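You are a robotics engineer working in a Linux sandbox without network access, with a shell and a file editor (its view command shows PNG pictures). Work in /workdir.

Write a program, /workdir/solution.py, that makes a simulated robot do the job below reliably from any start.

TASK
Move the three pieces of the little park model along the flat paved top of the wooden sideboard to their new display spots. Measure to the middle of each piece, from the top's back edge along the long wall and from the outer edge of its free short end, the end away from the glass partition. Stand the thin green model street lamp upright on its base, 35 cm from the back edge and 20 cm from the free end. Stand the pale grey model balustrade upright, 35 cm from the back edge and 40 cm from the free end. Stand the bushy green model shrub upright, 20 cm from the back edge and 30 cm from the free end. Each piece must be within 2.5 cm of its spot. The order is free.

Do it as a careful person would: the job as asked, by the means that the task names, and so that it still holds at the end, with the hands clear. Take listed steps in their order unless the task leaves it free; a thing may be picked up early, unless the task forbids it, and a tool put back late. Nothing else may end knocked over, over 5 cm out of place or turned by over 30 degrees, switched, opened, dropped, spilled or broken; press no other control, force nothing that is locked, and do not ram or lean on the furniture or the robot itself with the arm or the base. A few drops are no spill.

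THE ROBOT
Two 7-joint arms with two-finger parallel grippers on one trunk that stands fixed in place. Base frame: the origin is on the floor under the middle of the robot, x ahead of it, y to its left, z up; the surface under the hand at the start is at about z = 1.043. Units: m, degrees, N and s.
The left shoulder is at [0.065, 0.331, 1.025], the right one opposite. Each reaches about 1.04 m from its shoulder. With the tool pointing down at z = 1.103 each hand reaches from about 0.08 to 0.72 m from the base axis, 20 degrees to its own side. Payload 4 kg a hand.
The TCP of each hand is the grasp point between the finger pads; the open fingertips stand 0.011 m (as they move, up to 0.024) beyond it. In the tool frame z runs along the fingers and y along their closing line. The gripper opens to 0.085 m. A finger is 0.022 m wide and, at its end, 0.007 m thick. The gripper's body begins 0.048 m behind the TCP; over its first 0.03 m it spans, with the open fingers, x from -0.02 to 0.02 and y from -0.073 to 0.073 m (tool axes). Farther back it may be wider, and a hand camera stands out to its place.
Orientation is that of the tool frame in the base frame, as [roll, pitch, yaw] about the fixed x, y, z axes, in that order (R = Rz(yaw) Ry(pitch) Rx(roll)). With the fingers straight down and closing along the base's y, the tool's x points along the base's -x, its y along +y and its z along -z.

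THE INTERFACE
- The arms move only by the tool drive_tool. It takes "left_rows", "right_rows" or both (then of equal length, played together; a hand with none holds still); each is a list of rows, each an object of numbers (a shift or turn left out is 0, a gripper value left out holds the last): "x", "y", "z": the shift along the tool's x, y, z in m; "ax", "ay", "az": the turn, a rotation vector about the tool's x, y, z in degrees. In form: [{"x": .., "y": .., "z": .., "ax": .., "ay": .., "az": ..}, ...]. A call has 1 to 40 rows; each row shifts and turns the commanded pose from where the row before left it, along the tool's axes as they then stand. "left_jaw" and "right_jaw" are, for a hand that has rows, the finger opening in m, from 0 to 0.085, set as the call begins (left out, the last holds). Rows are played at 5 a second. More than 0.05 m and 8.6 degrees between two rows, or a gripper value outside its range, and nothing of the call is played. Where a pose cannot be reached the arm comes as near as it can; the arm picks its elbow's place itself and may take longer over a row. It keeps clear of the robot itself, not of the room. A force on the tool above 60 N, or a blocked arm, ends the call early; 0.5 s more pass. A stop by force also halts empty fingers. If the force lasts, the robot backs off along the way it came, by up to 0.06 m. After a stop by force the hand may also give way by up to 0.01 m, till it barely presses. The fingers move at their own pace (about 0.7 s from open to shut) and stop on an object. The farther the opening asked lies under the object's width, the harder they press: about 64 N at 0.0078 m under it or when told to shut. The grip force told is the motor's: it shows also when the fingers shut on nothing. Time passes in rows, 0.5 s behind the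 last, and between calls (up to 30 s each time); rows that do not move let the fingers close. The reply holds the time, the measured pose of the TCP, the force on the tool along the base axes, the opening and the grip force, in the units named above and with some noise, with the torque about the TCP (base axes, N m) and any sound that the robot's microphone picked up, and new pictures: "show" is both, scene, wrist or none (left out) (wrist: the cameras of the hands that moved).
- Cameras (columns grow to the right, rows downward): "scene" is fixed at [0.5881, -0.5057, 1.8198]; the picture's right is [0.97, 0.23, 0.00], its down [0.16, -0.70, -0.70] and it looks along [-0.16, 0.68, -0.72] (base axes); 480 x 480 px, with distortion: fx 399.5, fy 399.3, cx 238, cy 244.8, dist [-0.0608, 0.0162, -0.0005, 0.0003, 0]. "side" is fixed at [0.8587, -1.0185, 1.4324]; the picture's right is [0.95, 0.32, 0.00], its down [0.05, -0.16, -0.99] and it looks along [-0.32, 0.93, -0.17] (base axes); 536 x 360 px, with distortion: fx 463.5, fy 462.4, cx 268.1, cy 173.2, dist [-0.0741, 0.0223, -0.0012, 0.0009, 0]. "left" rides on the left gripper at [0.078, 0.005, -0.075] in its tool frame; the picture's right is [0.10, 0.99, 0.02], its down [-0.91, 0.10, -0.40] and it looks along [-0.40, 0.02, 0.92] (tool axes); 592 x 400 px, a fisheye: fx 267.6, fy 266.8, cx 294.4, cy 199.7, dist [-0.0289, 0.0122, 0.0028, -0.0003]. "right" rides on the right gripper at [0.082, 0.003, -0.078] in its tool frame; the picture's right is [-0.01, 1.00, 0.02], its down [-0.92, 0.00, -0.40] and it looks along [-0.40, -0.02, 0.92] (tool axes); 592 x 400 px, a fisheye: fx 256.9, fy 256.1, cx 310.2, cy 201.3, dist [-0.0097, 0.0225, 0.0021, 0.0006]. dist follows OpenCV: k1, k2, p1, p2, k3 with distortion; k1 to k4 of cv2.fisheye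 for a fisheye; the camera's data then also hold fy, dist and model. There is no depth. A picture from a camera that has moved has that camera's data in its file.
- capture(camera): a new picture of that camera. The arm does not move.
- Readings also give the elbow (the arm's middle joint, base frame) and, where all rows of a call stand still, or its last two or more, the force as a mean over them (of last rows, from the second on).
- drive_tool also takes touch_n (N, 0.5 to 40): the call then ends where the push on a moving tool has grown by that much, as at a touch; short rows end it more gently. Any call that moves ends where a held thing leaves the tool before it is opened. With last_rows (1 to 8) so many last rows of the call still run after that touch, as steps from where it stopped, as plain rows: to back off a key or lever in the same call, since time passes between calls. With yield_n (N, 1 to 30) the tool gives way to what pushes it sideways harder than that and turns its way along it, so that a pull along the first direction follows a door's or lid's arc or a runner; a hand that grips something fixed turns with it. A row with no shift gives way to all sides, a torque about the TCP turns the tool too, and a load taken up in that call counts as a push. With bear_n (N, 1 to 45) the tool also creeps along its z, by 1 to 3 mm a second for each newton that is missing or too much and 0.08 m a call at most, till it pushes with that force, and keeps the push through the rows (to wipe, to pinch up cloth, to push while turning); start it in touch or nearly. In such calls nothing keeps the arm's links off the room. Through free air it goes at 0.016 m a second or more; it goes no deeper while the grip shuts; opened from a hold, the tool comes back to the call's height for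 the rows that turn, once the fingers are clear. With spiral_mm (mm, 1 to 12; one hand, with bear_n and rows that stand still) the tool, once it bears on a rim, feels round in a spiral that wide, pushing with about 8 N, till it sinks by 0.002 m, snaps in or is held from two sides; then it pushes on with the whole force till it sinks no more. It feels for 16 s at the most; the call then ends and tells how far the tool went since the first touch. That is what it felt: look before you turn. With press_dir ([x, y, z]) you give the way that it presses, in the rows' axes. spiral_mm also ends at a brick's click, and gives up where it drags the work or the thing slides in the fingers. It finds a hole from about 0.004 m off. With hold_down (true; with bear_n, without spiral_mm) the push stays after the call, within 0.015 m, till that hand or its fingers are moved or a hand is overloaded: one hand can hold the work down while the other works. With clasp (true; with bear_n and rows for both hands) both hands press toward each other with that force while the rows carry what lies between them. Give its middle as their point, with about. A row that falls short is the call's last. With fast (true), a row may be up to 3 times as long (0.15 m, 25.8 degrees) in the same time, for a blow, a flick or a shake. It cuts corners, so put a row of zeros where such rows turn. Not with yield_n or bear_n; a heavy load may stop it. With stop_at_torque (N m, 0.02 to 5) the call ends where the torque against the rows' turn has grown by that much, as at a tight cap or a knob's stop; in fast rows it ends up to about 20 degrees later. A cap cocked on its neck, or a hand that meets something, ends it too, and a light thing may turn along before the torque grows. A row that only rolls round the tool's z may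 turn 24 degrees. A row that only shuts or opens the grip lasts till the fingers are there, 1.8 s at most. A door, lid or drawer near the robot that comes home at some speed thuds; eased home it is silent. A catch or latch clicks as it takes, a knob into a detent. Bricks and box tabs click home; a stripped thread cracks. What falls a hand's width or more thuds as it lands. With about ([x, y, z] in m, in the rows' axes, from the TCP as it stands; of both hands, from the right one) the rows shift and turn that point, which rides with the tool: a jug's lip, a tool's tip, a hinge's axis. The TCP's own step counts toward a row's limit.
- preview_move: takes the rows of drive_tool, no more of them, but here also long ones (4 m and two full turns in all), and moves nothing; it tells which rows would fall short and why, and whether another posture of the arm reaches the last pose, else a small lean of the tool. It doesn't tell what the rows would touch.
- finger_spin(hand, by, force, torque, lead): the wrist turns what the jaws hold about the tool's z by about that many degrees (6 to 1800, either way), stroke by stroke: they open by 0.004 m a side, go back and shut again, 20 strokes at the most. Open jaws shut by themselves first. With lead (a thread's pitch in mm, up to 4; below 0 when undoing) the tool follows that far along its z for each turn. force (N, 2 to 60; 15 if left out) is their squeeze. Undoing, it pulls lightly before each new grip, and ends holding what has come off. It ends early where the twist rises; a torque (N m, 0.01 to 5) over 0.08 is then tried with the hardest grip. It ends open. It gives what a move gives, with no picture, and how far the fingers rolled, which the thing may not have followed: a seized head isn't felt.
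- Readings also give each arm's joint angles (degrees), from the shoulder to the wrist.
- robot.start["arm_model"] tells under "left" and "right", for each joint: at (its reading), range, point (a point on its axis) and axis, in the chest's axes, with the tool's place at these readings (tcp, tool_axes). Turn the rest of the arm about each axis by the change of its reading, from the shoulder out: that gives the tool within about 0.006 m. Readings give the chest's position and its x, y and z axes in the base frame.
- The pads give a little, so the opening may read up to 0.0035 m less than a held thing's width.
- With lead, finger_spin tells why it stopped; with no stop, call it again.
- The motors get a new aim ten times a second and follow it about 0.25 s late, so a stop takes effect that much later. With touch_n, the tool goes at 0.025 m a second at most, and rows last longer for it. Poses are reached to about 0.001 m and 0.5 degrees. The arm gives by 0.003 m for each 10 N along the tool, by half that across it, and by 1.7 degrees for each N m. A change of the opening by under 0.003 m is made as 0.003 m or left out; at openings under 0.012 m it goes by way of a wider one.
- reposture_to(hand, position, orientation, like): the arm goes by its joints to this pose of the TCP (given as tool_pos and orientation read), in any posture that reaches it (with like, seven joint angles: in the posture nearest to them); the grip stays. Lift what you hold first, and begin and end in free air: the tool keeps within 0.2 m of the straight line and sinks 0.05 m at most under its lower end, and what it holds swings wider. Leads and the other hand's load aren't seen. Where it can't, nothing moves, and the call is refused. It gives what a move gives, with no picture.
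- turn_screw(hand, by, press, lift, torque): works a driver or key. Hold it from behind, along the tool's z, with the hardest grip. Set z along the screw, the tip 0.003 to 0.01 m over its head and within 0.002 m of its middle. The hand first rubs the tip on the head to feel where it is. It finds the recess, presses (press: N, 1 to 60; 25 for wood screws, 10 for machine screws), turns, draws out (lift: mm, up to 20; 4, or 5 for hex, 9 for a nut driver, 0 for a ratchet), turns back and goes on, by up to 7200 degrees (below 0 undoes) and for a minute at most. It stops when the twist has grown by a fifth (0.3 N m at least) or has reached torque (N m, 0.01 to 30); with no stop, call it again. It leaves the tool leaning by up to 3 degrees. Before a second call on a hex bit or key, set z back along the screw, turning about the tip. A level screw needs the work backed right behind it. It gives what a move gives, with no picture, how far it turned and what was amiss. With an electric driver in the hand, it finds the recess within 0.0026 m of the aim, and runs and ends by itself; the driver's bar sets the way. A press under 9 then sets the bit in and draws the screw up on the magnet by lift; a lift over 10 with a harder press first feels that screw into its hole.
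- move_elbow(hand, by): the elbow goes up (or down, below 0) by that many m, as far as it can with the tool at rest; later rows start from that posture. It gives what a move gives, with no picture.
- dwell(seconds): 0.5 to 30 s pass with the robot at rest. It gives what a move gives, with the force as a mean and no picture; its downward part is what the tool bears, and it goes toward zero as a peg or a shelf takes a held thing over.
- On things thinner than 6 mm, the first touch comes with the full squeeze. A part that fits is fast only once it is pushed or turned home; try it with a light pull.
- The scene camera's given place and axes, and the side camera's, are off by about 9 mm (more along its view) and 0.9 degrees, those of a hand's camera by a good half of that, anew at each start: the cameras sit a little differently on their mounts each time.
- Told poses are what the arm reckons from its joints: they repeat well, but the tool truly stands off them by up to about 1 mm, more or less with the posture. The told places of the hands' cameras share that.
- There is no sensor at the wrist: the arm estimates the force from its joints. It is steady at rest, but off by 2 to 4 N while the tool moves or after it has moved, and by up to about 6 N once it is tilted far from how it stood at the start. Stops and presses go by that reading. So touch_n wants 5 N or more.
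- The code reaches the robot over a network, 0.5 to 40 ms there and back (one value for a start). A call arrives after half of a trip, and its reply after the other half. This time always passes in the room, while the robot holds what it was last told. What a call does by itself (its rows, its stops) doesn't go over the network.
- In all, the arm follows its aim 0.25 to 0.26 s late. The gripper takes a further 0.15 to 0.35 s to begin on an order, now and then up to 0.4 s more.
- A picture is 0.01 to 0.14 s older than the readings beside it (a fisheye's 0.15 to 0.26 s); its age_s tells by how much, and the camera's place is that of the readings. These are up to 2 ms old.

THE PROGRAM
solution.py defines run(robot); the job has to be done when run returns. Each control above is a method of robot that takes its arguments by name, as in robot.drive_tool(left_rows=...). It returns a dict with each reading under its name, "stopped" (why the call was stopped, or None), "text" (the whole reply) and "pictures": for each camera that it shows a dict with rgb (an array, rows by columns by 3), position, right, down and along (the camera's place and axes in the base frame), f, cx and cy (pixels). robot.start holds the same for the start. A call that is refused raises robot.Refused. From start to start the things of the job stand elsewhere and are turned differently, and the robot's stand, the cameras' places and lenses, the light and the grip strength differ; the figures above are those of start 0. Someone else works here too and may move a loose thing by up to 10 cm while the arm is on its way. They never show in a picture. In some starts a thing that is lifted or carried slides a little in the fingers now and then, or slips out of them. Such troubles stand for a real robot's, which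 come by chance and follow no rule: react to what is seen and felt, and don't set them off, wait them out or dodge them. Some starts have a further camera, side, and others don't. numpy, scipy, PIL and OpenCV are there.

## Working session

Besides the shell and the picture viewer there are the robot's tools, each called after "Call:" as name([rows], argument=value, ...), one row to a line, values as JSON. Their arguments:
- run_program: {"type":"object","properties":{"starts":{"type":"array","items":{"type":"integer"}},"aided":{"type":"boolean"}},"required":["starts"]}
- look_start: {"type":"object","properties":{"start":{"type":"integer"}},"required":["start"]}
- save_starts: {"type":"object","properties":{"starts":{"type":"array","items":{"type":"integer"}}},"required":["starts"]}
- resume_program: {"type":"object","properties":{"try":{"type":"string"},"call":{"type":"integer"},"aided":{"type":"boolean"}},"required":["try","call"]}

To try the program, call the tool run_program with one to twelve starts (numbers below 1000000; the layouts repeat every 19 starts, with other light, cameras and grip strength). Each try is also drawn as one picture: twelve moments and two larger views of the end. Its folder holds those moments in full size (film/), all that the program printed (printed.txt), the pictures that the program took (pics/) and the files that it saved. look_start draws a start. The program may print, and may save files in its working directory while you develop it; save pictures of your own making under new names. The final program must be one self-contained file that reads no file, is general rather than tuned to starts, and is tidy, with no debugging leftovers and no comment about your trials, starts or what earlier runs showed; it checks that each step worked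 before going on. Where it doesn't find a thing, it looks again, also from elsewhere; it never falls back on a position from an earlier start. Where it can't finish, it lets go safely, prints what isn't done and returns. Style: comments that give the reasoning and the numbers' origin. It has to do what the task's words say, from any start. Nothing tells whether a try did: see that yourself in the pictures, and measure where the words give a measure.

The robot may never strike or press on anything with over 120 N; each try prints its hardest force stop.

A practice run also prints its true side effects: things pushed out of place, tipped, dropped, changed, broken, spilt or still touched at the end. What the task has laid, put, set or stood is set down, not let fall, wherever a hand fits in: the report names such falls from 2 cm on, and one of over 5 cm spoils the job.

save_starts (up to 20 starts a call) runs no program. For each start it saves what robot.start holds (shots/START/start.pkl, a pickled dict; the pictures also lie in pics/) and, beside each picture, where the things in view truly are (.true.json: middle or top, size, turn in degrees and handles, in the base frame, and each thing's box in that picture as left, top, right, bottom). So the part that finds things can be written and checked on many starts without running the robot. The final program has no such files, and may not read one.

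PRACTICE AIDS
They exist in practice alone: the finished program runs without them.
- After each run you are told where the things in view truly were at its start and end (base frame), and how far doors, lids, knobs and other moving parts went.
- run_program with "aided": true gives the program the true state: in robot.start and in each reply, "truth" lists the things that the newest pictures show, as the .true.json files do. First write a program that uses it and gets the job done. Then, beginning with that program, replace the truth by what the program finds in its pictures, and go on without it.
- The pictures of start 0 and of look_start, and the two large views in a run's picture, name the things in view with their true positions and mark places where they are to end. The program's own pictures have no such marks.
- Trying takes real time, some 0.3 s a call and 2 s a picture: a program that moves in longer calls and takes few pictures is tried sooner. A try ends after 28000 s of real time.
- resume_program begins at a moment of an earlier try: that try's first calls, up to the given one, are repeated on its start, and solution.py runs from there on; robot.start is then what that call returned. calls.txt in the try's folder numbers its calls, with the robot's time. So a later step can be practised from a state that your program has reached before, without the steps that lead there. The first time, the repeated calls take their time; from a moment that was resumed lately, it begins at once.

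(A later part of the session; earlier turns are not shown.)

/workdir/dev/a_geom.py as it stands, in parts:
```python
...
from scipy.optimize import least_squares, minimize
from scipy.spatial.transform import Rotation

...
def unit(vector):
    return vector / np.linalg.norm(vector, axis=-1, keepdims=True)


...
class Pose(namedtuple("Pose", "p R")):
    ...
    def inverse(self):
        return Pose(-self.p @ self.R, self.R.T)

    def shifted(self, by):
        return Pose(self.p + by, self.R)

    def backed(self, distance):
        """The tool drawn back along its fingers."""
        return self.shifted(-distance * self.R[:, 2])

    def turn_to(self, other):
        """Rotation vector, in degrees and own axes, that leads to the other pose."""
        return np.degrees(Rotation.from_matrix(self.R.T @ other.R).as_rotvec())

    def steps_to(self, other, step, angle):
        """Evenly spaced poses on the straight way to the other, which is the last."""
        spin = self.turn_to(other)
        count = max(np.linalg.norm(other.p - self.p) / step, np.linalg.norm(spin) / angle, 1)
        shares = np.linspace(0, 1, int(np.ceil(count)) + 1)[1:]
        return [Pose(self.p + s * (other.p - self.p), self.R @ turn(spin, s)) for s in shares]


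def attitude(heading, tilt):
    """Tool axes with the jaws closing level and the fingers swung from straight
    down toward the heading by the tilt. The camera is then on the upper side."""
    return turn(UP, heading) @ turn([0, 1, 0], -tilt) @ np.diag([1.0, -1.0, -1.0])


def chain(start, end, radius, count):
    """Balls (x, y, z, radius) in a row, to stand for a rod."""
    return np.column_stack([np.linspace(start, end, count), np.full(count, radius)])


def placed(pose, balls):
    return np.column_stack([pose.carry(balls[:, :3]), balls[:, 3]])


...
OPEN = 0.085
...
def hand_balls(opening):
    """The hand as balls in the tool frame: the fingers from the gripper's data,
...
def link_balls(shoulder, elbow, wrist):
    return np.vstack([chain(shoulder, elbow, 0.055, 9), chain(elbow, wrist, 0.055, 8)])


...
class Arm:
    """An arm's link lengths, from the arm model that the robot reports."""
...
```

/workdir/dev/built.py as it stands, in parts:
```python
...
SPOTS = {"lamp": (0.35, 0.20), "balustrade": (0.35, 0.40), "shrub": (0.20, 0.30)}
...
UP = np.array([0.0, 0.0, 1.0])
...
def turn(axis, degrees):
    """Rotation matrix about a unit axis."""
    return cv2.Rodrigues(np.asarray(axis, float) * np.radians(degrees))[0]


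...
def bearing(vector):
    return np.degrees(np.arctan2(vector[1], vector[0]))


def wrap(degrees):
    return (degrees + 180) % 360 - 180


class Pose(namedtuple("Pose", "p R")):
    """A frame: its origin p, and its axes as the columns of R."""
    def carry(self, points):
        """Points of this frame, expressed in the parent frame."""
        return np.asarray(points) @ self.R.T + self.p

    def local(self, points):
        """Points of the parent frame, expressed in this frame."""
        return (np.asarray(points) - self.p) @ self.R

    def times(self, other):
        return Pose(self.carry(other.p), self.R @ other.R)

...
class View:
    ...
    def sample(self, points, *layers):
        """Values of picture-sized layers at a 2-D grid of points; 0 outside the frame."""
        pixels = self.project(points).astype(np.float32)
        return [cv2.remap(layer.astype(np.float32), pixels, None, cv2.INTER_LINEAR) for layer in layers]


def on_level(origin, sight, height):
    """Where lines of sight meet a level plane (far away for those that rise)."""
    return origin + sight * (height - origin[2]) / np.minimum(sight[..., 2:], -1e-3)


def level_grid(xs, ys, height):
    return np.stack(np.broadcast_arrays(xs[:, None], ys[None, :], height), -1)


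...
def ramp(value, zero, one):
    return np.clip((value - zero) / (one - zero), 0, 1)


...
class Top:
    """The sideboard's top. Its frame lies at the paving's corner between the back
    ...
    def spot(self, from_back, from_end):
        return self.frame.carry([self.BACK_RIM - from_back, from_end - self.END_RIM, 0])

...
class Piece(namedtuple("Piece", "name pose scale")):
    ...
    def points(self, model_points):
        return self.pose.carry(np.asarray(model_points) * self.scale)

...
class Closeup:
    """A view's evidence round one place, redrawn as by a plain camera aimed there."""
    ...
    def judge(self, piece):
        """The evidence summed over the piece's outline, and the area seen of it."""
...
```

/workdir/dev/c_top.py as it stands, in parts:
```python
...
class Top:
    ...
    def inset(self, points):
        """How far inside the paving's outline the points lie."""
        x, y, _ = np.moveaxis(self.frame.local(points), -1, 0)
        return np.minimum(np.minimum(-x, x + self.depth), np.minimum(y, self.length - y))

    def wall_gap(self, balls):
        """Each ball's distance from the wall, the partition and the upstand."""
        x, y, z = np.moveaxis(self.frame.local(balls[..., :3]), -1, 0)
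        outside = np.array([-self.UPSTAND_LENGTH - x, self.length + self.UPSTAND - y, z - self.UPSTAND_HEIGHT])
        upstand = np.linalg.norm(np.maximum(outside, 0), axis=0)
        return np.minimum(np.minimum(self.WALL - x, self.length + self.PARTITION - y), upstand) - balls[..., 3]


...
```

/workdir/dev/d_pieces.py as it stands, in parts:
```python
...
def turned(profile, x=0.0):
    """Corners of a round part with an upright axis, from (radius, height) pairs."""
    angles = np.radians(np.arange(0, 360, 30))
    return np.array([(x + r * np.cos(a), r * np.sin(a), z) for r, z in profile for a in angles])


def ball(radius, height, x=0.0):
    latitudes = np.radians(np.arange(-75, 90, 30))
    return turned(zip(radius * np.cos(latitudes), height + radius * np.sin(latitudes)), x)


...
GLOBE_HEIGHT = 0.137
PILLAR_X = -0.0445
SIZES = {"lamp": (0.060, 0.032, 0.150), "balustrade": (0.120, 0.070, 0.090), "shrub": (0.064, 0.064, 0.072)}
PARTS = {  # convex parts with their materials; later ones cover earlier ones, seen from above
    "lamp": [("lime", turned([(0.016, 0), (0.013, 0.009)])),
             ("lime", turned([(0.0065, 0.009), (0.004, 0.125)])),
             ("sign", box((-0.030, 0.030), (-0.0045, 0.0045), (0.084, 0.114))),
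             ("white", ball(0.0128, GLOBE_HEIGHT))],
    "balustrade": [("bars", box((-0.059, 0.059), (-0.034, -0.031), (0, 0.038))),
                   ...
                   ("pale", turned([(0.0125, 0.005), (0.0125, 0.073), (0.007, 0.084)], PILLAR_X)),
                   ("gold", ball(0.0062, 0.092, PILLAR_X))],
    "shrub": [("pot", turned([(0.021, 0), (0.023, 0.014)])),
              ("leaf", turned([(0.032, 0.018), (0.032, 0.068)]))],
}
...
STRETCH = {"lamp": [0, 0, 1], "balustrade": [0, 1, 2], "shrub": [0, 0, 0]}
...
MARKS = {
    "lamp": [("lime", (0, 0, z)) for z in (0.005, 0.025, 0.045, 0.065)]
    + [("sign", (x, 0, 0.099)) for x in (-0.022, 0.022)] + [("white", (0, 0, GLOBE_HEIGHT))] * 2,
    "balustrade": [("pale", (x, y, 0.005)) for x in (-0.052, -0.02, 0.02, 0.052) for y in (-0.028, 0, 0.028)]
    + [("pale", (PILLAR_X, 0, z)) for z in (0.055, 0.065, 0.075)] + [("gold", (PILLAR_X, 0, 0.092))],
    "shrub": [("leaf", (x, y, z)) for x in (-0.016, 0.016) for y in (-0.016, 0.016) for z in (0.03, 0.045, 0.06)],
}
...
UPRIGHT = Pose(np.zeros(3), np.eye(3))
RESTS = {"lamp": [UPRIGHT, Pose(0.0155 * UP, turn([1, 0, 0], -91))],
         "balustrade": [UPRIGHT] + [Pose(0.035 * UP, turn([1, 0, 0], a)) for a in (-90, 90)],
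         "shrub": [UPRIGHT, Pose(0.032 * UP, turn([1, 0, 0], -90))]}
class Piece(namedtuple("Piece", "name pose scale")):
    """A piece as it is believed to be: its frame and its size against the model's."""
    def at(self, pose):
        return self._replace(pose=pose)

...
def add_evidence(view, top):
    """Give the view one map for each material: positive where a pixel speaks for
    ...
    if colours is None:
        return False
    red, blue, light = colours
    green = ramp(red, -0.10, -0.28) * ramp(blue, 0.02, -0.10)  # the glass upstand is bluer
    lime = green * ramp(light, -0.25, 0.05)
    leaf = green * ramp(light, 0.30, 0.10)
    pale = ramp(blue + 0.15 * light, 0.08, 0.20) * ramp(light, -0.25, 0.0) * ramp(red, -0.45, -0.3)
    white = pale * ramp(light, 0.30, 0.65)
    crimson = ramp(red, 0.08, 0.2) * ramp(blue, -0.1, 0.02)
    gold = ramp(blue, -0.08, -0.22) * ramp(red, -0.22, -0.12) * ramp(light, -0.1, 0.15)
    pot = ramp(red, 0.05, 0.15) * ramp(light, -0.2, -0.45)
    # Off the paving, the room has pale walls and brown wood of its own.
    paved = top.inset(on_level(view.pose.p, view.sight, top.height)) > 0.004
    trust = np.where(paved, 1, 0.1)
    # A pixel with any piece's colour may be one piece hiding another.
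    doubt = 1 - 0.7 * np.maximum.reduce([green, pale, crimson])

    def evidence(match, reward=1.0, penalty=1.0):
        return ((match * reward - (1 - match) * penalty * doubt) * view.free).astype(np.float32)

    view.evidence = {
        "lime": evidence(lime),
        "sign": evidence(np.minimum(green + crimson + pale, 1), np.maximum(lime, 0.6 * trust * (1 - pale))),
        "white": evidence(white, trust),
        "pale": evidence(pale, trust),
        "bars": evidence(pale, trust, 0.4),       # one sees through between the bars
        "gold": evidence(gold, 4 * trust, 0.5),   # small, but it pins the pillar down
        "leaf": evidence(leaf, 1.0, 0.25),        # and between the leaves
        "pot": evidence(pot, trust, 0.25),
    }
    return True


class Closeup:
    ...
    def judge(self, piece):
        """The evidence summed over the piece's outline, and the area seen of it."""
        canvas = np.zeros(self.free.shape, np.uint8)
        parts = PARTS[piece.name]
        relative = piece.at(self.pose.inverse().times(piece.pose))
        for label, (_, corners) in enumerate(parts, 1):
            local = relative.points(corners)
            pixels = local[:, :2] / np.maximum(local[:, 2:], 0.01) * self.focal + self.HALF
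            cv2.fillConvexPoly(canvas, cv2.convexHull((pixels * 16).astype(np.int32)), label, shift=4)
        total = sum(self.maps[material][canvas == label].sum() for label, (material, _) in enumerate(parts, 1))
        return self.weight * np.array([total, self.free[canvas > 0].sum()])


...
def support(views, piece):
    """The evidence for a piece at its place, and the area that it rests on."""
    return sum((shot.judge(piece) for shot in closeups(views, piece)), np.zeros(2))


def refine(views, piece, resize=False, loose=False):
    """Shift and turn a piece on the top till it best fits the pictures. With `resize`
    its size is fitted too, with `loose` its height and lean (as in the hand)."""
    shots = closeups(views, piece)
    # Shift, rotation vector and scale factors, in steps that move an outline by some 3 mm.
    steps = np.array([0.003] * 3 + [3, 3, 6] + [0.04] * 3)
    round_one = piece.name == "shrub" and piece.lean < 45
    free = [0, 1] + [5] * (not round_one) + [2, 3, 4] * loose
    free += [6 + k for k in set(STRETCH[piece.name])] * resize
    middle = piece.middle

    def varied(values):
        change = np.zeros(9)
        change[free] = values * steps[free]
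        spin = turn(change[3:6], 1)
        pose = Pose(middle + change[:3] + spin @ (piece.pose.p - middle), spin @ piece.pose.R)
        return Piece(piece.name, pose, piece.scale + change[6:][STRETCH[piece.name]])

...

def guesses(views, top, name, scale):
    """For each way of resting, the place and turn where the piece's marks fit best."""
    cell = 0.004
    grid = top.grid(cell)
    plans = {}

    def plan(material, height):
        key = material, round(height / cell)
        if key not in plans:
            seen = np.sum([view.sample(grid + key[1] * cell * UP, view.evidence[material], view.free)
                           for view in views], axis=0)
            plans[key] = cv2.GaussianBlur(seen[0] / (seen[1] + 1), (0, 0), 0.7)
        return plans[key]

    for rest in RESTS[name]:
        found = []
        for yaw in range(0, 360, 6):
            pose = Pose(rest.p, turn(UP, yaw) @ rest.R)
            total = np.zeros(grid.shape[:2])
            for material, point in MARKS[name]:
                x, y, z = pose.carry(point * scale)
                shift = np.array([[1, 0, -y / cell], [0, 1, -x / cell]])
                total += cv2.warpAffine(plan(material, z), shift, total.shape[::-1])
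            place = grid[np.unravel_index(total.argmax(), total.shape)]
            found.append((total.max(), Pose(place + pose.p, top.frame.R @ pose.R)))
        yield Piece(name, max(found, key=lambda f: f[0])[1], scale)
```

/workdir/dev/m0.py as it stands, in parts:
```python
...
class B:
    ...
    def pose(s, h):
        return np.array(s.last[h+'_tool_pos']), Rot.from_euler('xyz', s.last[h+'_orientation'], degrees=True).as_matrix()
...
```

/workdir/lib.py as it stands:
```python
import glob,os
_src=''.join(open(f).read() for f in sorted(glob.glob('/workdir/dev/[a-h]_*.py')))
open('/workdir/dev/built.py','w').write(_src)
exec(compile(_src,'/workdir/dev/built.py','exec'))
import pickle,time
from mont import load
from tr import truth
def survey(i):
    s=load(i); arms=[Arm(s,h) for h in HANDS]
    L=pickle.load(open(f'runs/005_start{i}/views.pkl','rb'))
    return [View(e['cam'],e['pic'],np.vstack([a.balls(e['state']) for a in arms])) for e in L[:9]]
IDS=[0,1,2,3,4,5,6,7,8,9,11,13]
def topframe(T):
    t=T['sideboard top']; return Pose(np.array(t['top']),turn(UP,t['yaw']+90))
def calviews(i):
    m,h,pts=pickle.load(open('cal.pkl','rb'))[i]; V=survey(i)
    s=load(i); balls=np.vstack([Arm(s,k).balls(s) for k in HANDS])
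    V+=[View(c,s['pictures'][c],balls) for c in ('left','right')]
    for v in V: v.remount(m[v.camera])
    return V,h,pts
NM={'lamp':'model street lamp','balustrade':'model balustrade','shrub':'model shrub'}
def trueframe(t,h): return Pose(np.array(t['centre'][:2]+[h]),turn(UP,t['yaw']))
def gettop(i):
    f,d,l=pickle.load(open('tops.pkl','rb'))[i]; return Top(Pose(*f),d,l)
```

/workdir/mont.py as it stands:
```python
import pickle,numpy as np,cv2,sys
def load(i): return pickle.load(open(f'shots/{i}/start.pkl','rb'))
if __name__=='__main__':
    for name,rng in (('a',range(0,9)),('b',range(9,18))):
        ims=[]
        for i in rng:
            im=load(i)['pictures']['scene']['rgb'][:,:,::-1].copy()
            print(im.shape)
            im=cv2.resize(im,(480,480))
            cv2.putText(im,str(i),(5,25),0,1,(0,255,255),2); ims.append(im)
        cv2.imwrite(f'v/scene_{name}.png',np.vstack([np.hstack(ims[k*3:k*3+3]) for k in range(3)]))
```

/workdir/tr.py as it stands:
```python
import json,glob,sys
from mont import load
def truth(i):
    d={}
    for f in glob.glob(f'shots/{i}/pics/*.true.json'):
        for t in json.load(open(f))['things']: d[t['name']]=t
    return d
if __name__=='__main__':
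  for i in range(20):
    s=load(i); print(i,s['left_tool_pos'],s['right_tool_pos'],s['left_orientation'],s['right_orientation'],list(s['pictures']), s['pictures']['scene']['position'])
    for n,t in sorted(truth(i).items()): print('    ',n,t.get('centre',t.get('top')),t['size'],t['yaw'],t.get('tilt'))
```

```bash
cd /workdir; python3 - <<'E'
import re
p='dev/d_pieces.py'; s=open(p).read()
s=s.replace('''def ball(radius, height, x=0.0):
    latitudes = np.radians(np.arange(-75, 90, 30))
    return turned(zip(radius * np.cos(latitudes), height + radius * np.sin(latitudes)), x)
''','''def ball(x, y, z, radius):
    latitudes = np.radians(np.arange(-75, 90, 30))
    return radius * turned(zip(np.cos(latitudes), np.sin(latitudes))) + (x, y, z)
''')
s=s.replace('ball(0.0128, GLOBE_HEIGHT)','ball(0, 0, GLOBE_HEIGHT, 0.0128)').replace('ball(0.0062, 0.092, PILLAR_X)','ball(PILLAR_X, 0, 0.092, 0.0062)')
s=s.replace('''PILLAR_X = -0.0445
''','''PILLAR_X = -0.0445
LEAF_CLUMPS = np.array([  # x, y, z and radius in mm
    (20, 26, 26, 12), (-20, 18, 27, 10), (-11, 1, 29, 12), (11, 7, 30, 9), (20, -9, 30, 11),
    (-22, -18, 36, 13), (-9, -29, 39, 7), (-13, 13, 42, 9), (-8, 0, 55, 9), (-15, -24, 55, 10),
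    (8, 12, 56, 10), (-29, 5, 57, 7), (-18, 23, 60, 12)]) / 1000
''')
s=s.replace('''    "shrub": [("pot", turned([(0.021, 0), (0.023, 0.014)])),
              ("leaf", turned([(0.032, 0.018), (0.032, 0.068)]))],''','''    "shrub": [("pot", turned([(0.021, 0), (0.023, 0.014)]))] + [("leaf", ball(*clump)) for clump in LEAF_CLUMPS],''')
s=s.replace('''    "shrub": [("leaf", (x, y, z)) for x in (-0.016, 0.016) for y in (-0.016, 0.016) for z in (0.03, 0.045, 0.06)],''','''    "shrub": [("leaf", clump[:3]) for clump in LEAF_CLUMPS],''')
s=s.replace('''    paved = top.inset(on_level(view.pose.p, view.sight, top.height)) > 0.004
    trust = np.where(paved, 1, 0.1)''','''    trust = np.where(top.is_backdrop(view.pose.p, view.sight), 1, 0.1)''').replace("# Off the paving, the room","# Beyond the sideboard, the room")
s=s.replace('evidence(leaf, 1.0, 0.25),        # and between the leaves','evidence(leaf),')
s=s.replace('''        parts = PARTS[piece.name]
''','''        labels = {}
''').replace('''        for label, (_, corners) in enumerate(parts, 1):
''','''        for material, corners in PARTS[piece.name]:
            label = labels.setdefault(material, len(labels) + 1)
''').replace("for label, (material, _) in enumerate(parts, 1))","for material, label in labels.items())")
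s=s.replace('''    round_one = piece.name == "shrub" and piece.lean < 45
    free = [0, 1] + [5] * (not round_one) + [2, 3, 4] * loose
    free += [6 + k for k in set(STRETCH[piece.name])] * resize
''','''    free = [0, 1, 5] + [2, 3, 4] * loose + [6 + k for k in set(STRETCH[piece.name])] * resize
''')
i=s.index('def guesses')
s=s[:i]+'''def guesses(views, top, name, scale, rest):
    """Search the whole top for a piece that rests in a given way: for each turn, the
    place where its marks fit best. Yields the best few whose turns really differ."""
    cell = 0.004
    grid = top.grid(cell)
    marks = []
    for material, point in MARKS[name]:
        point = rest.carry(point * scale)
        total, count = np.sum([view.sample(grid + point[2] * UP, view.evidence[material], view.free)
                               for view in views], axis=0)
        marks.append((point, cv2.GaussianBlur(total / (count + 1), (0, 0), 0.8)))
    found = {}
    for yaw in range(0, 360, 8):
        total = np.zeros(grid.shape[:2])
        for point, plan in marks:
            x, y, _ = turn(UP, yaw) @ point / cell
            total += cv2.warpAffine(plan, np.array([[1, 0, -y], [0, 1, -x]]), total.shape[::-1])
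        place = grid[np.unravel_index(total.argmax(), total.shape)]
        found[yaw] = Piece(name, Pose(place, top.frame.R @ turn(UP, yaw)).times(rest), scale)
    ranked = sorted(found, key=lambda yaw: -support(views, found[yaw])[0])
    for _ in range(3):
        yield found[ranked[0]]
        ranked = [yaw for yaw in ranked if abs(wrap(yaw - ranked[0])) > 35]


# Evidence per pixel of outline: a piece in full view gets about the first figure or more,
# and wrong places stay under the second.
CLEAR_MATCH = {"lamp": 0.35, "balustrade": 0.65, "shrub": 0.70}
LEAST_MATCH = {"lamp": 0.08, "balustrade": 0.35, "shrub": 0.35}
LEAST_AREA = 200  # pixels of close-up: about a fifth of the lamp's outline


def match(views, piece):
    """How well the pictures bear a piece out; None where they show too little of its place."""
    total, area = support(views, piece)
    return total / area if area > LEAST_AREA else None


def locate(views, top, name, known=None):
    """The piece as these pictures show it, or None. Without `known`, its size is fitted too."""
    options = []
    if known is not None:
        near = refine(views, known)
        if (match(views, near) or 0) > CLEAR_MATCH[name] and np.linalg.norm(near.middle - known.middle) < 0.008:
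            return near
        options.append((near, 1.05))  # in doubt it has stayed as it was
    scale = np.ones(3) if known is None else known.scale
    for rest in RESTS[name]:
        odds = 1.0 if rest is UPRIGHT else 0.9  # and in doubt it stands
        options += [(refine(views, guess, resize=known is None), odds)
                    for guess in guesses(views, top, name, scale, rest)]
    best, _ = max(options, key=lambda option: support(views, option[0])[0] * option[1])
    return best if (match(views, best) or 0) > LEAST_MATCH[name] else None
'''
open(p,'w').write(s)
p='dev/c_top.py'; s=open(p).read()
s=s.replace('''    def wall_gap(''','''    def is_backdrop(self, origin, sight):
        """Which lines of sight end on the paving or on the green upstand."""
        start, along = self.frame.local(origin), sight @ self.frame.R
        x, _, z = np.moveaxis(start + along * (self.length - start[1]) / np.maximum(along[..., 1:2], 1e-3), -1, 0)
        upstand = (-self.UPSTAND_LENGTH + 0.02 < x) & (x < -0.01) & (-0.01 < z) & (z < self.UPSTAND_HEIGHT - 0.01)
        return upstand | (self.inset(on_level(origin, sight, self.height)) > 0.004)

    def wall_gap(''')
open(p,'w').write(s)
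E
cat > t6.py <<'E'
from lib import *
from multiprocessing import Pool
cv2.setNumThreads(1)
def one(i):
    V,h,pts=calviews(i); T=truth(i); top=gettop(i); V=[v for v in V[2:] if add_evidence(v,top)]; out=f'{i:2d}'; t0=time.time()
    for n in SPOTS:
        p=locate(V,top,n); t=T[NM[n]]
        out+=f" | {np.round((p.middle-t['centre'])[:2]*1e3).astype(int).tolist()} y{wrap(bearing(p.pose.R[:,0])-t['yaw']):.0f} l{p.lean:.0f} s{np.round((p.scale*SIZES[n]-t['size'])*1e3).astype(int).tolist()} q{match(V,p):.2f}".replace(', ',',')
    return out+f' {time.time()-t0:.0f}s'
with Pool(2) as P: print('\n'.join(P.map(one,IDS)))
E
OMP_NUM_THREADS=1 python3 t6.py
```

```text
 0 | [1,0] y-0 l0 s[-5,-2,1] q0.33 | [0,-1] y-0 l0 s[-1,-2,3] q0.88 | [-1,-1] y0 l0 s[1,1,1] q0.65 19s
 1 | [-1,-1] y-178 l0 s[-1,0,0] q0.37 | [-1,-1] y0 l0 s[-2,-3,2] q0.79 | [-1,-2] y-0 l0 s[0,0,0] q0.65 17s
 2 | [0,-1] y177 l0 s[-4,-3,2] q0.36 | [-1,-1] y0 l0 s[0,-2,0] q0.86 | [0,-1] y-1 l0 s[1,1,0] q0.74 17s
 3 | [0,0] y179 l0 s[-6,-4,1] q0.18 | [-1,0] y-0 l0 s[-2,-2,2] q0.64 | [0,-1] y-1 l0 s[1,1,1] q0.76 17s
 4 | [0,-2] y0 l0 s[-3,-2,2] q0.47 | [-1,-1] y0 l0 s[0,-2,0] q0.70 | [0,-1] y-1 l0 s[0,0,0] q0.75 18s
 5 | [1,-1] y0 l0 s[-4,-2,0] q0.44 | [1,0] y0 l0 s[0,-2,1] q0.75 | [0,-4] y-0 l0 s[1,1,1] q0.68 18s
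 6 | [0,-1] y-32 l0 s[1,0,-2] q0.36 | [-1,-3] y0 l0 s[-1,-3,2] q0.82 | [-1,-2] y0 l0 s[1,1,2] q0.72 17s
 7 | [0,-1] y-1 l0 s[-5,-3,0] q0.46 | [0,-2] y0 l0 s[0,-1,3] q0.84 | [1,0] y-0 l0 s[1,1,1] q0.67 19s
 8 | [1,-2] y0 l0 s[-5,-2,1] q0.40 | [-1,-2] y0 l0 s[-1,-2,1] q0.79 | [1,-1] y-1 l0 s[1,1,1] q0.75 18s
 9 | [0,-1] y-1 l0 s[-1,0,0] q0.36 | [-1,-2] y-1 l0 s[-1,-2,3] q0.88 | [-2,-1] y1 l0 s[0,0,0] q0.63 18s
11 | [0,0] y-1 l0 s[-3,-2,1] q0.47 | [0,-1] y-0 l0 s[-1,-3,1] q0.79 | [2,0] y1 l0 s[2,2,2] q0.63 17s
13 | [0,0] y178 l0 s[-1,0,1] q0.32 | [0,-1] y-0 l0 s[-1,-1,0] q0.78 | [1,-1] y-1 l0 s[0,0,0] q0.61 19s
```

```bash
cd /workdir; cat >> lib.py <<'E'
def overlay(v,p,size=230):
    c=Closeup(v,p.middle); st=np.arange(-90,90)*c.PIXEL
    P=c.pose.carry(np.swapaxes(level_grid(st,st,c.focal*c.PIXEL),0,1))
    im=(255*(v.sample(P,v.rgb)[0][:,:,::-1]/255)**.75).astype('u1'); im[c.free<.5]//=2; im=cv2.resize(im,(size,size))
    for m,cs in PARTS[p.name]:
        l=c.pose.local(p.points(cs)); px=(l[:,:2]/l[:,2:]*c.focal+90.5)*size/180-.5
        cv2.polylines(im,[cv2.convexHull((px*16).astype('i4'))],True,(255,0,255),1,cv2.LINE_AA,4)
    return im,c
E
cat > t10.py <<'E'
from lib import *
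rows=[]
for i in (3,6):
    V,h,pts=calviews(i); top=gettop(i); V=[v for v in V[2:] if add_evidence(v,top)]; p=locate(V,top,'lamp')
    O=[overlay(v,p,200) for v in V]; O=[o for o in O if o[1].judge(p)[1]>0][:7]
    print([o[1].judge(p).round().tolist() for o in O])
    r=[o[0] for o in O]; r+=[r[0]*0]*(7-len(r)); rows.append(np.hstack(r))
    r=[cv2.resize((np.dstack([o[1].maps[k] for k in('white','lime','sign')]).clip(0,1)*255).astype('u1'),(200,200)) for o in O]; r+=[r[0]*0]*(7-len(r)); rows.append(np.hstack(r))
cv2.imwrite('v/t.png',np.vstack(rows))
E
python3 t10.py
```

```text
[[248.0, 913.0], [52.0, 710.0], [31.0, 1013.0], [380.0, 1024.0], [42.0, 601.0], [149.0, 695.0]]
[[323.0, 794.0], [170.0, 612.0], [360.0, 1387.0], [375.0, 1027.0], [474.0, 1098.0], [227.0, 649.0], [129.0, 206.0]]
```

View /workdir/v/t.png

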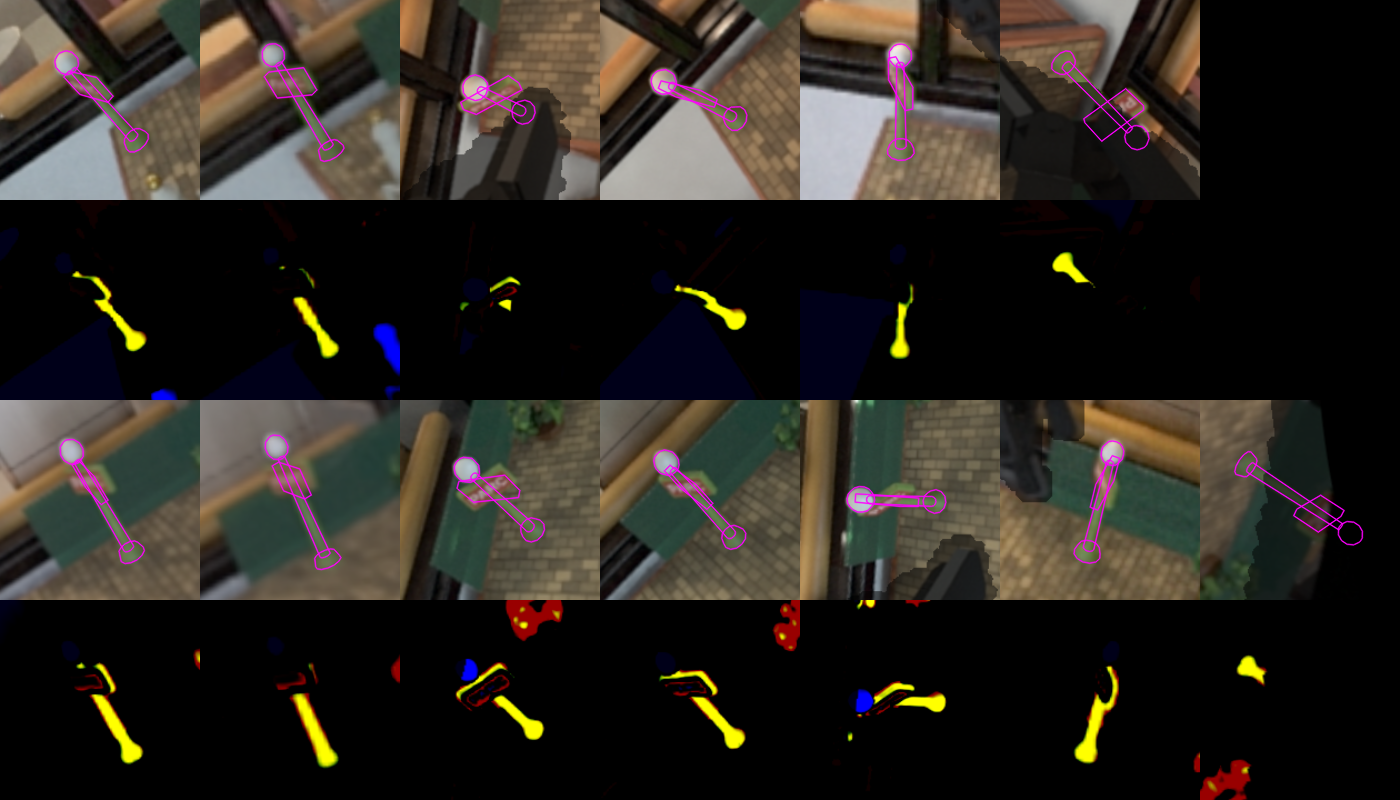

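```bash
cd /workdir; python3 - <<'E'
p='dev/d_pieces.py'; s=open(p).read()
s=s.replace('''    crimson = ramp(red, 0.08, 0.2) * ramp(blue, -0.1, 0.02)
''','''    crimson = ramp(red + blue, 0.12, 0.25) * ramp(red, -0.04, 0.06) * ramp(blue, -0.08, 0.03)  # wood is yellower
    # The sign's red face blurs to brown where it meets its green frame: bridge that seam.
    sign = cv2.morphologyEx(np.maximum(crimson, lime), cv2.MORPH_CLOSE, np.ones((5, 5), np.uint8))
''')
s=s.replace('np.maximum.reduce([green, pale, crimson])','np.maximum.reduce([green, pale, sign])')
s=s.replace('''evidence(np.minimum(green + crimson + pale, 1), np.maximum(lime, 0.6 * trust * (1 - pale))),''','''evidence(sign, 1.0, 1 - pale),    # its letters are white''')
s=s.replace('CLEAR_MATCH = {"lamp": 0.35, "balustrade": 0.65, "shrub": 0.70}','CLEAR_MATCH = {"lamp": 0.45, "balustrade": 0.65, "shrub": 0.60}').replace('"lamp": 0.08, "bal','"lamp": 0.15, "bal')
open(p,'w').write(s)
E
OMP_NUM_THREADS=1 python3 t6.py | cut -d'|' -f1,2
cat > dev/e_plan.py <<'E'


# ---------------------------------------------------------------- planning

CARRY_HEIGHT = 0.018  # clear of the paving, yet a piece that slips falls next to nothing
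STANDOFF = 0.075      # the last straight stretch before a grasp, and the first after it
TRAVEL_HEIGHT = 0.22  # the TCP's, so that the fingertips pass over the lamp
LEAST_GAP, GOOD_GAP = 0.004, 0.035  # about the error of a fit; enough not to think about

# What fills space, as balls: the part that is gripped, and what the fingers must miss.
CORES = {
    "lamp": np.vstack([chain((0, 0, 0.02), (0, 0, 0.12), 0.007, 9), [(0, 0, GLOBE_HEIGHT, 0.0135)]]),
    "balustrade": chain((PILLAR_X, 0, 0.014), (PILLAR_X, 0, 0.085), 0.0145, 6),
    "shrub": np.column_stack([turned([(0.021, 0.035), (0.021, 0.062)]), np.full(24, 0.012)]),
}
FRINGES = {
    "lamp": np.vstack([chain((-0.024, 0, z), (0.024, 0, z), 0.008, 5) for z in (0.091, 0.107)]
                      + [np.column_stack([turned([(0.010, 0.006)]), np.full(12, 0.007)])]),
    "balustrade": np.vstack([chain((-0.053, y, z), (0.053, y, z), 0.010, 8)
                             for y in (-0.028, 0.028) for z in (0.009, 0.030)]),
    "shrub": np.vstack([LEAF_CLUMPS, np.column_stack([turned([(0.015, 0.007)]), np.full(12, 0.008)])]),
}

# A hold: the point between the pads (in the piece's frame), how far short of it the
# TCP stays, the width there, the opening to come in with, how far under the width to
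# close (some 6 N a millimetre), and the tilts of the tool against the piece's axis.
Hold = namedtuple("Hold", "point short width opening squeeze tilts")
STANDING_HOLDS = {
    # By its globe the lamp hangs plumb, and the hand stays above the other pieces.
    "lamp": Hold((0, 0, GLOBE_HEIGHT), 0.004, 0.0255, 0.055, 0.006, (15, 25, 35, 45, 55, 65)),
    # The railings are nearly as wide as the jaws open. The pillar is off-centre, so grip it firmly.
    "balustrade": Hold((PILLAR_X, 0, 0.064), 0.002, 0.0265, 0.050, 0.008, (10, 20, 30, 40, 50, 60)),
    # High up, since deeper in the hand the leaves would foul the finger links.
    "shrub": Hold((0, 0, 0.057), 0.003, 0.064, OPEN, 0.005, (15, 25, 35, 45, 52, 60)),
}
# A fallen piece is taken from above, so that the hand is nearly level once it stands.
FALLEN_HOLDS = {
    "lamp": Hold((0, 0, 0.066), 0.014, 0.011, 0.040, 0.008, (62, 70, 78)),
    "balustrade": Hold((PILLAR_X, 0, 0.062), 0.004, 0.0265, 0.050, 0.008, (55, 65, 75)),
    "shrub": Hold((0, 0, 0.050), 0.004, 0.064, OPEN, 0.007, (55, 62, 70)),
}

# `grasp` is the tool's pose in the piece's frame, `stations` the piece's poses on its way.
Move = namedtuple("Move", "cost hand hold grasp stations")


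def piece_balls(piece, *tables):
    balls = np.vstack([table[piece.name] for table in tables or (CORES, FRINGES)])
    return np.column_stack([piece.points(balls[:, :3]), balls[:, 3] * piece.scale[0]])


def gap(balls, others):
    if not len(others):
        return np.inf
    return (cdist(balls[:, :3], others[:, :3]) - balls[:, 3:] - others[:, 3]).min()


def crowding(distance):
    """The cost of coming that near to something."""
    return np.inf if distance < LEAST_GAP else (max(0, GOOD_GAP - distance) / 0.01) ** 3 / 2


def carry_path(piece, grasp, stations, top):
    """Tool poses that take a held piece by the stations, its lowest point at carrying height."""
    corners = np.vstack([part for _, part in PARTS[piece.name]])
    tools = [station.times(grasp) for station in stations]
    path = tools[:1] + [pose for a, b in zip(tools, tools[1:]) for pose in a.steps_to(b, 0.025, 8)]
    lowest = [piece.at(pose.times(grasp.inverse())).points(corners)[:, 2].min() for pose in path]
    return [pose.shifted((top.height + CARRY_HEIGHT - low) * UP) for pose, low in zip(path, lowest)]


def at_travel_height(pose, top):
    return pose.shifted(max(0, top.height + TRAVEL_HEIGHT - pose.p[2]) * UP)


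class Planner:
    """Weighs the ways for one arm to move one piece past the obstacles (balls)."""

    def __init__(self, top, arm, piece, obstacles):
        self.top, self.arm, self.piece, self.obstacles = top, arm, piece, obstacles
        self.hold = (STANDING_HOLDS if piece.lean < 45 else FALLEN_HOLDS)[piece.name]
        self.open_hand = hand_balls(self.hold.opening)
        self.shut_hand = hand_balls(self.hold.width * piece.scale[0])

    def posture(self, tool):
        """How awkward a tool pose is for the arm with its elbow up, and the arm's links."""
        arm = self.arm
        wrist = tool.backed(arm.tool).p
        span = np.linalg.norm(wrist - arm.shoulder)
        slack = arm.upper + arm.fore - span
        if slack < 0.012 or span < 0.33 or wrist[0] < arm.shoulder[0] + 0.05:
            return np.inf, None
        out = (wrist - arm.shoulder) / span
        along = (span ** 2 + arm.upper ** 2 - arm.fore ** 2) / (2 * span)
        elbow = arm.shoulder + along * out + np.sqrt(arm.upper ** 2 - along ** 2) * unit(UP - out[2] * out)
        bend = np.degrees(np.arccos(np.clip(unit(wrist - elbow) @ tool.R[:, 2], -1, 1)))
        twist = abs(wrap(bearing(tool.R[:, 1]) + 90 - bearing(out)))
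        if bend > 110 or twist > 135:  # the wrist's joints end at 117 and 175 degrees
            return np.inf, None
        # A straight elbow or a straight wrist leaves the arm little freedom.
        cost = (max(0, 0.05 - slack) / 0.025) ** 2 + (max(0, 30 - bend) / 15) ** 2 + (twist / 70) ** 2
        return cost, link_balls(arm.shoulder, elbow, wrist)

    def sweep(self, tools, hand, load=None):
        """The cost of the worst posture and of the tightest gap along some tool poses."""
        awkward, tightest = 0, np.inf
        for tool in tools:
            cost, links = self.posture(tool)
            if links is None:
                return np.inf
            balls = np.vstack([placed(tool, hand), links])
            # Fingertips may come close to the paving; the bulkier a part, the less so.
            over = balls[self.top.inset(balls[:, :3]) > -balls[:, 3] - 0.02]
            if (over[:, 2] - 1.25 * over[:, 3] < self.top.height).any():
                return np.inf
            if load is not None:
                balls = np.vstack([balls, placed(tool, load)])
            awkward = max(awkward, cost)
            tightest = min(tightest, gap(balls, self.obstacles), self.top.wall_gap(balls).min())
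            if tightest < LEAST_GAP:
                return np.inf
        return awkward + crowding(tightest)

    def visit(self, tool):
        """The cost of coming down to a grasp with open jaws, or of leaving it."""
        near = tool.backed(STANDOFF)
        way = [tool] + tool.steps_to(near, 0.02, 90) + near.steps_to(at_travel_height(near, self.top), 0.03, 90)
        return self.sweep(way, self.open_hand)

    def grasps(self):
        """The grasps by which the piece can be taken where it is, with their costs."""
        piece, hold = self.piece, self.hold
        fringe = piece_balls(piece.at(UPRIGHT), FRINGES)
        for heading, tilt in itertools.product(range(0, 360, 10), hold.tilts):
            grasp = Pose(hold.point * piece.scale, attitude(heading, tilt)).backed(hold.short)
            room = min(gap(placed(grasp, hand), fringe) for hand in (self.open_hand, self.shut_hand))
            if piece.name == "shrub":  # leaves are bound to be touched: the less the better
                cost = (min(0, room) / 0.004) ** 2
            else:
                cost = np.inf if room < 0.001 else (max(0, 0.007 - room) / 0.003) ** 2
            if piece.name == "balustrade":  # closing along its length, the pads bear its overhang
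                cost += 5 * np.cos(np.radians(heading)) ** 2
            if cost < np.inf:
                cost += (tilt / 50) ** 2 + self.visit(piece.pose.times(grasp))
            if cost < np.inf:
                yield cost, grasp

    def route(self, grasp, end):
        """The best way to carry the piece to a pose: straight, or round by one corner."""
        piece, top, start = self.piece, self.top, self.piece.pose
        load = piece_balls(piece.at(grasp.inverse()))
        load[:, 3] -= LEAST_GAP  # it may have stood closer to a wall than the hand may come

        def cost(stations):
            return self.sweep(carry_path(piece, grasp, stations, top), self.shut_hand, load)

        best = cost([start, end]), [start, end]
        corners = top.grid(0.07, 0.05).reshape(-1, 3)
        legs = cdist(corners, [start.p, end.p])
        detours = 0.3 + (legs.sum(1) - np.linalg.norm(end.p - start.p)) / 0.08
        for k in np.argsort(detours)[:60]:
            if detours[k] >= best[0]:
                break
            corner = Pose(corners[k], start.R @ turn(start.turn_to(end), legs[k, 0] / legs[k].sum()))
            best = min(best, (detours[k] + cost([start, corner, end]), [start, corner, end]), key=lambda b: b[0])
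        return best

    def best_move(self, ends):
        """The cheapest move that leaves the piece in one of these poses, or None."""
        pairs = []
        for cost, grasp in sorted(self.grasps(), key=lambda g: g[0])[:40]:
            options = [(cost + self.visit(end.times(grasp)), grasp, end) for end in ends]
            pairs += sorted(options, key=lambda o: o[0])[:2]
        best = None
        for rank, (cost, grasp, end) in enumerate(sorted(pairs, key=lambda p: p[0])[:20]):
            if cost == np.inf or best and (rank >= 4 or cost >= best.cost):
                break
            extra, stations = self.route(grasp, end)
            if cost + extra < (best.cost if best else np.inf):
                best = Move(cost + extra, self.arm.hand, self.hold, grasp, stations)
        return best


def all_round(place, rest=UPRIGHT, step=15):
    """A piece's poses at a place, turned every way."""
    return [Pose(place, turn(UP, yaw)).times(rest) for yaw in range(0, 360, step)]
E
sed -i 's/^from scipy.spatial.transform import Rotation/from scipy.spatial.distance import cdist\n&/' dev/a_geom.py
cat >> lib.py <<'E'
def trueworld(i):
    T=truth(i); F=topframe(T); top=Top(Pose(F.carry([.245,-.269,0]),F.R),.52,.938)
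    return top,{n:Piece(n,trueframe(T[NM[n]],top.height),np.array(T[NM[n]]['size'])/SIZES[n]) for n in SPOTS}
def descr(m):
    if m is None: return 'NONE'
    a,b=[s.times(m.grasp) for s in (m.stations[0],m.stations[-1])]
    return f"{m.hand[0]} c{m.cost:.1f} t{np.degrees(np.arccos(-m.grasp.R[2,2])):.0f} rel{wrap(bearing(m.grasp.R[:,1])+90):.0f} h{wrap(bearing(a.R[:,1])+90):.0f}>{wrap(bearing(b.R[:,1])+90):.0f} n{len(m.stations)}"
E
cat > t11.py <<'E'
from lib import *
from multiprocessing import Pool
def one(i):
    top,P=trueworld(i); arm=Arm(load(i),'left'); t0=time.time(); out=f'{i:2d}'
    for n in ('lamp','balustrade','shrub'):
        m=Planner(top,arm,P[n],np.vstack([piece_balls(p) for k,p in P.items() if k!=n])).best_move(all_round(top.spot(*SPOTS[n])))
        out+=' | '+descr(m)
        if m: P[n]=P[n].at(m.stations[-1])
    return out+f' {time.time()-t0:.0f}s'
with Pool(2) as P: print('\n'.join(P.map(one,range(19))))
E
OMP_NUM_THREADS=1 python3 t11.py
```

```text
 0 | [1,0] y-1 l0 s[-2,-1,1] q0.69 
 1 | [-1,-1] y-180 l0 s[-1,0,0] q0.62 
 2 | [0,0] y0 l0 s[-4,-3,3] q0.53 
 3 | [-1,0] y-175 l0 s[-6,-3,1] q0.47 
 4 | [0,-2] y179 l0 s[-3,-2,2] q0.70 
 5 | [1,-1] y-178 l0 s[-3,-1,1] q0.59 
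 6 | [0,-1] y-2 l0 s[0,0,-1] q0.59 
 7 | [0,-1] y179 l0 s[-5,-2,0] q0.73 
 8 | [1,-2] y-2 l0 s[-4,-2,1] q0.77 
 9 | [0,-1] y179 l0 s[0,0,0] q0.57 
11 | [0,0] y-1 l0 s[-2,-1,1] q0.67 
13 | [0,0] y-2 l0 s[-1,0,1] q0.53 
 0 | l c1.9 t25 rel50 h11>-40 n3 | l c0.4 t10 rel80 h33>-25 n2 | l c1.3 t35 rel-180 h23>-30 n2 2s
 1 | l c1.5 t35 rel30 h-34>-45 n2 | l c19.2 t40 rel140 h81>-25 n2 | l c8.8 t52 rel120 h-3>-0 n3 3s
 2 | l c2.8 t25 rel40 h-18>-35 n2 | l c0.3 t20 rel90 h42>-15 n2 | l c0.6 t35 rel-70 h9>-25 n2 2s
 3 | l c4.1 t55 rel90 h27>-30 n3 | l c1.3 t30 rel80 h25>-25 n2 | l c6.3 t52 rel-160 h-14>-25 n3 2s
 4 | l c0.3 t25 rel30 h-25>-45 n2 | l c13.4 t40 rel130 h76>-20 n2 | l c0.7 t35 rel110 h-13>-25 n2 2s
 5 | l c1.7 t25 rel40 h-23>-50 n2 | l c28.7 t40 rel160 h93>-35 n2 | l c3.7 t35 rel80 h21>-10 n3 3s
 6 | l c1.0 t45 rel90 h33>-45 n2 | l c1.8 t30 rel70 h34>-20 n2 | l c10.4 t52 rel140 h62>-55 n2 2s
 7 | l c3.7 t55 rel90 h22>-30 n3 | l c0.8 t30 rel90 h22>-15 n3 | l c3.8 t45 rel-180 h-27>-30 n3 2s
 8 | l c1.5 t35 rel40 h-9>-35 n2 | l c0.9 t30 rel80 h47>-25 n2 | l c4.0 t45 rel-100 h53>-25 n3 2s
 9 | l c0.9 t45 rel30 h-26>-45 n2 | l c0.5 t30 rel90 h15>-30 n2 | l c7.3 t60 rel170 h24>-10 n3 1s
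10 | l c1.3 t35 rel20 h-39>-40 n2 | l c11.7 t50 rel120 h76>-0 n2 | l c3.5 t45 rel-10 h31>-25 n3 3s
11 | l c2.1 t35 rel40 h-42>-50 n2 | l c0.8 t20 rel80 h34>-25 n2 | l c6.2 t45 rel0 h21>-30 n3 3s
12 | l c3.3 t45 rel40 h2>-35 n3 | l c0.7 t30 rel80 h27>-25 n2 | l c20.5 t60 rel130 h65>-5 n3 3s
13 | l c2.0 t45 rel40 h-37>-50 n2 | l c1.9 t30 rel70 h30>-35 n2 | l c5.5 t52 rel-10 h49>-25 n3 2s
14 | l c2.9 t55 rel90 h29>-45 n3 | l c1.4 t30 rel70 h24>-20 n2 | l c1.9 t52 rel110 h17>-10 n3 2s
15 | l c3.1 t35 rel30 h-47>-45 n2 | l c15.7 t40 rel140 h73>-25 n2 | l c7.9 t52 rel60 h49>-15 n3 3s
16 | l c1.2 t35 rel40 h-27>-50 n2 | l c0.5 t30 rel90 h15>-30 n2 | l c1.8 t52 rel110 h-4>-25 n3 1s
17 | l c2.2 t55 rel90 h36>-30 n3 | l c0.4 t20 rel80 h30>-10 n2 | l c3.0 t52 rel-180 h37>-15 n3 2s
18 | l c2.8 t35 rel30 h-23>-45 n3 | l c0.7 t20 rel80 h11>-25 n2 | NONE 2s
```

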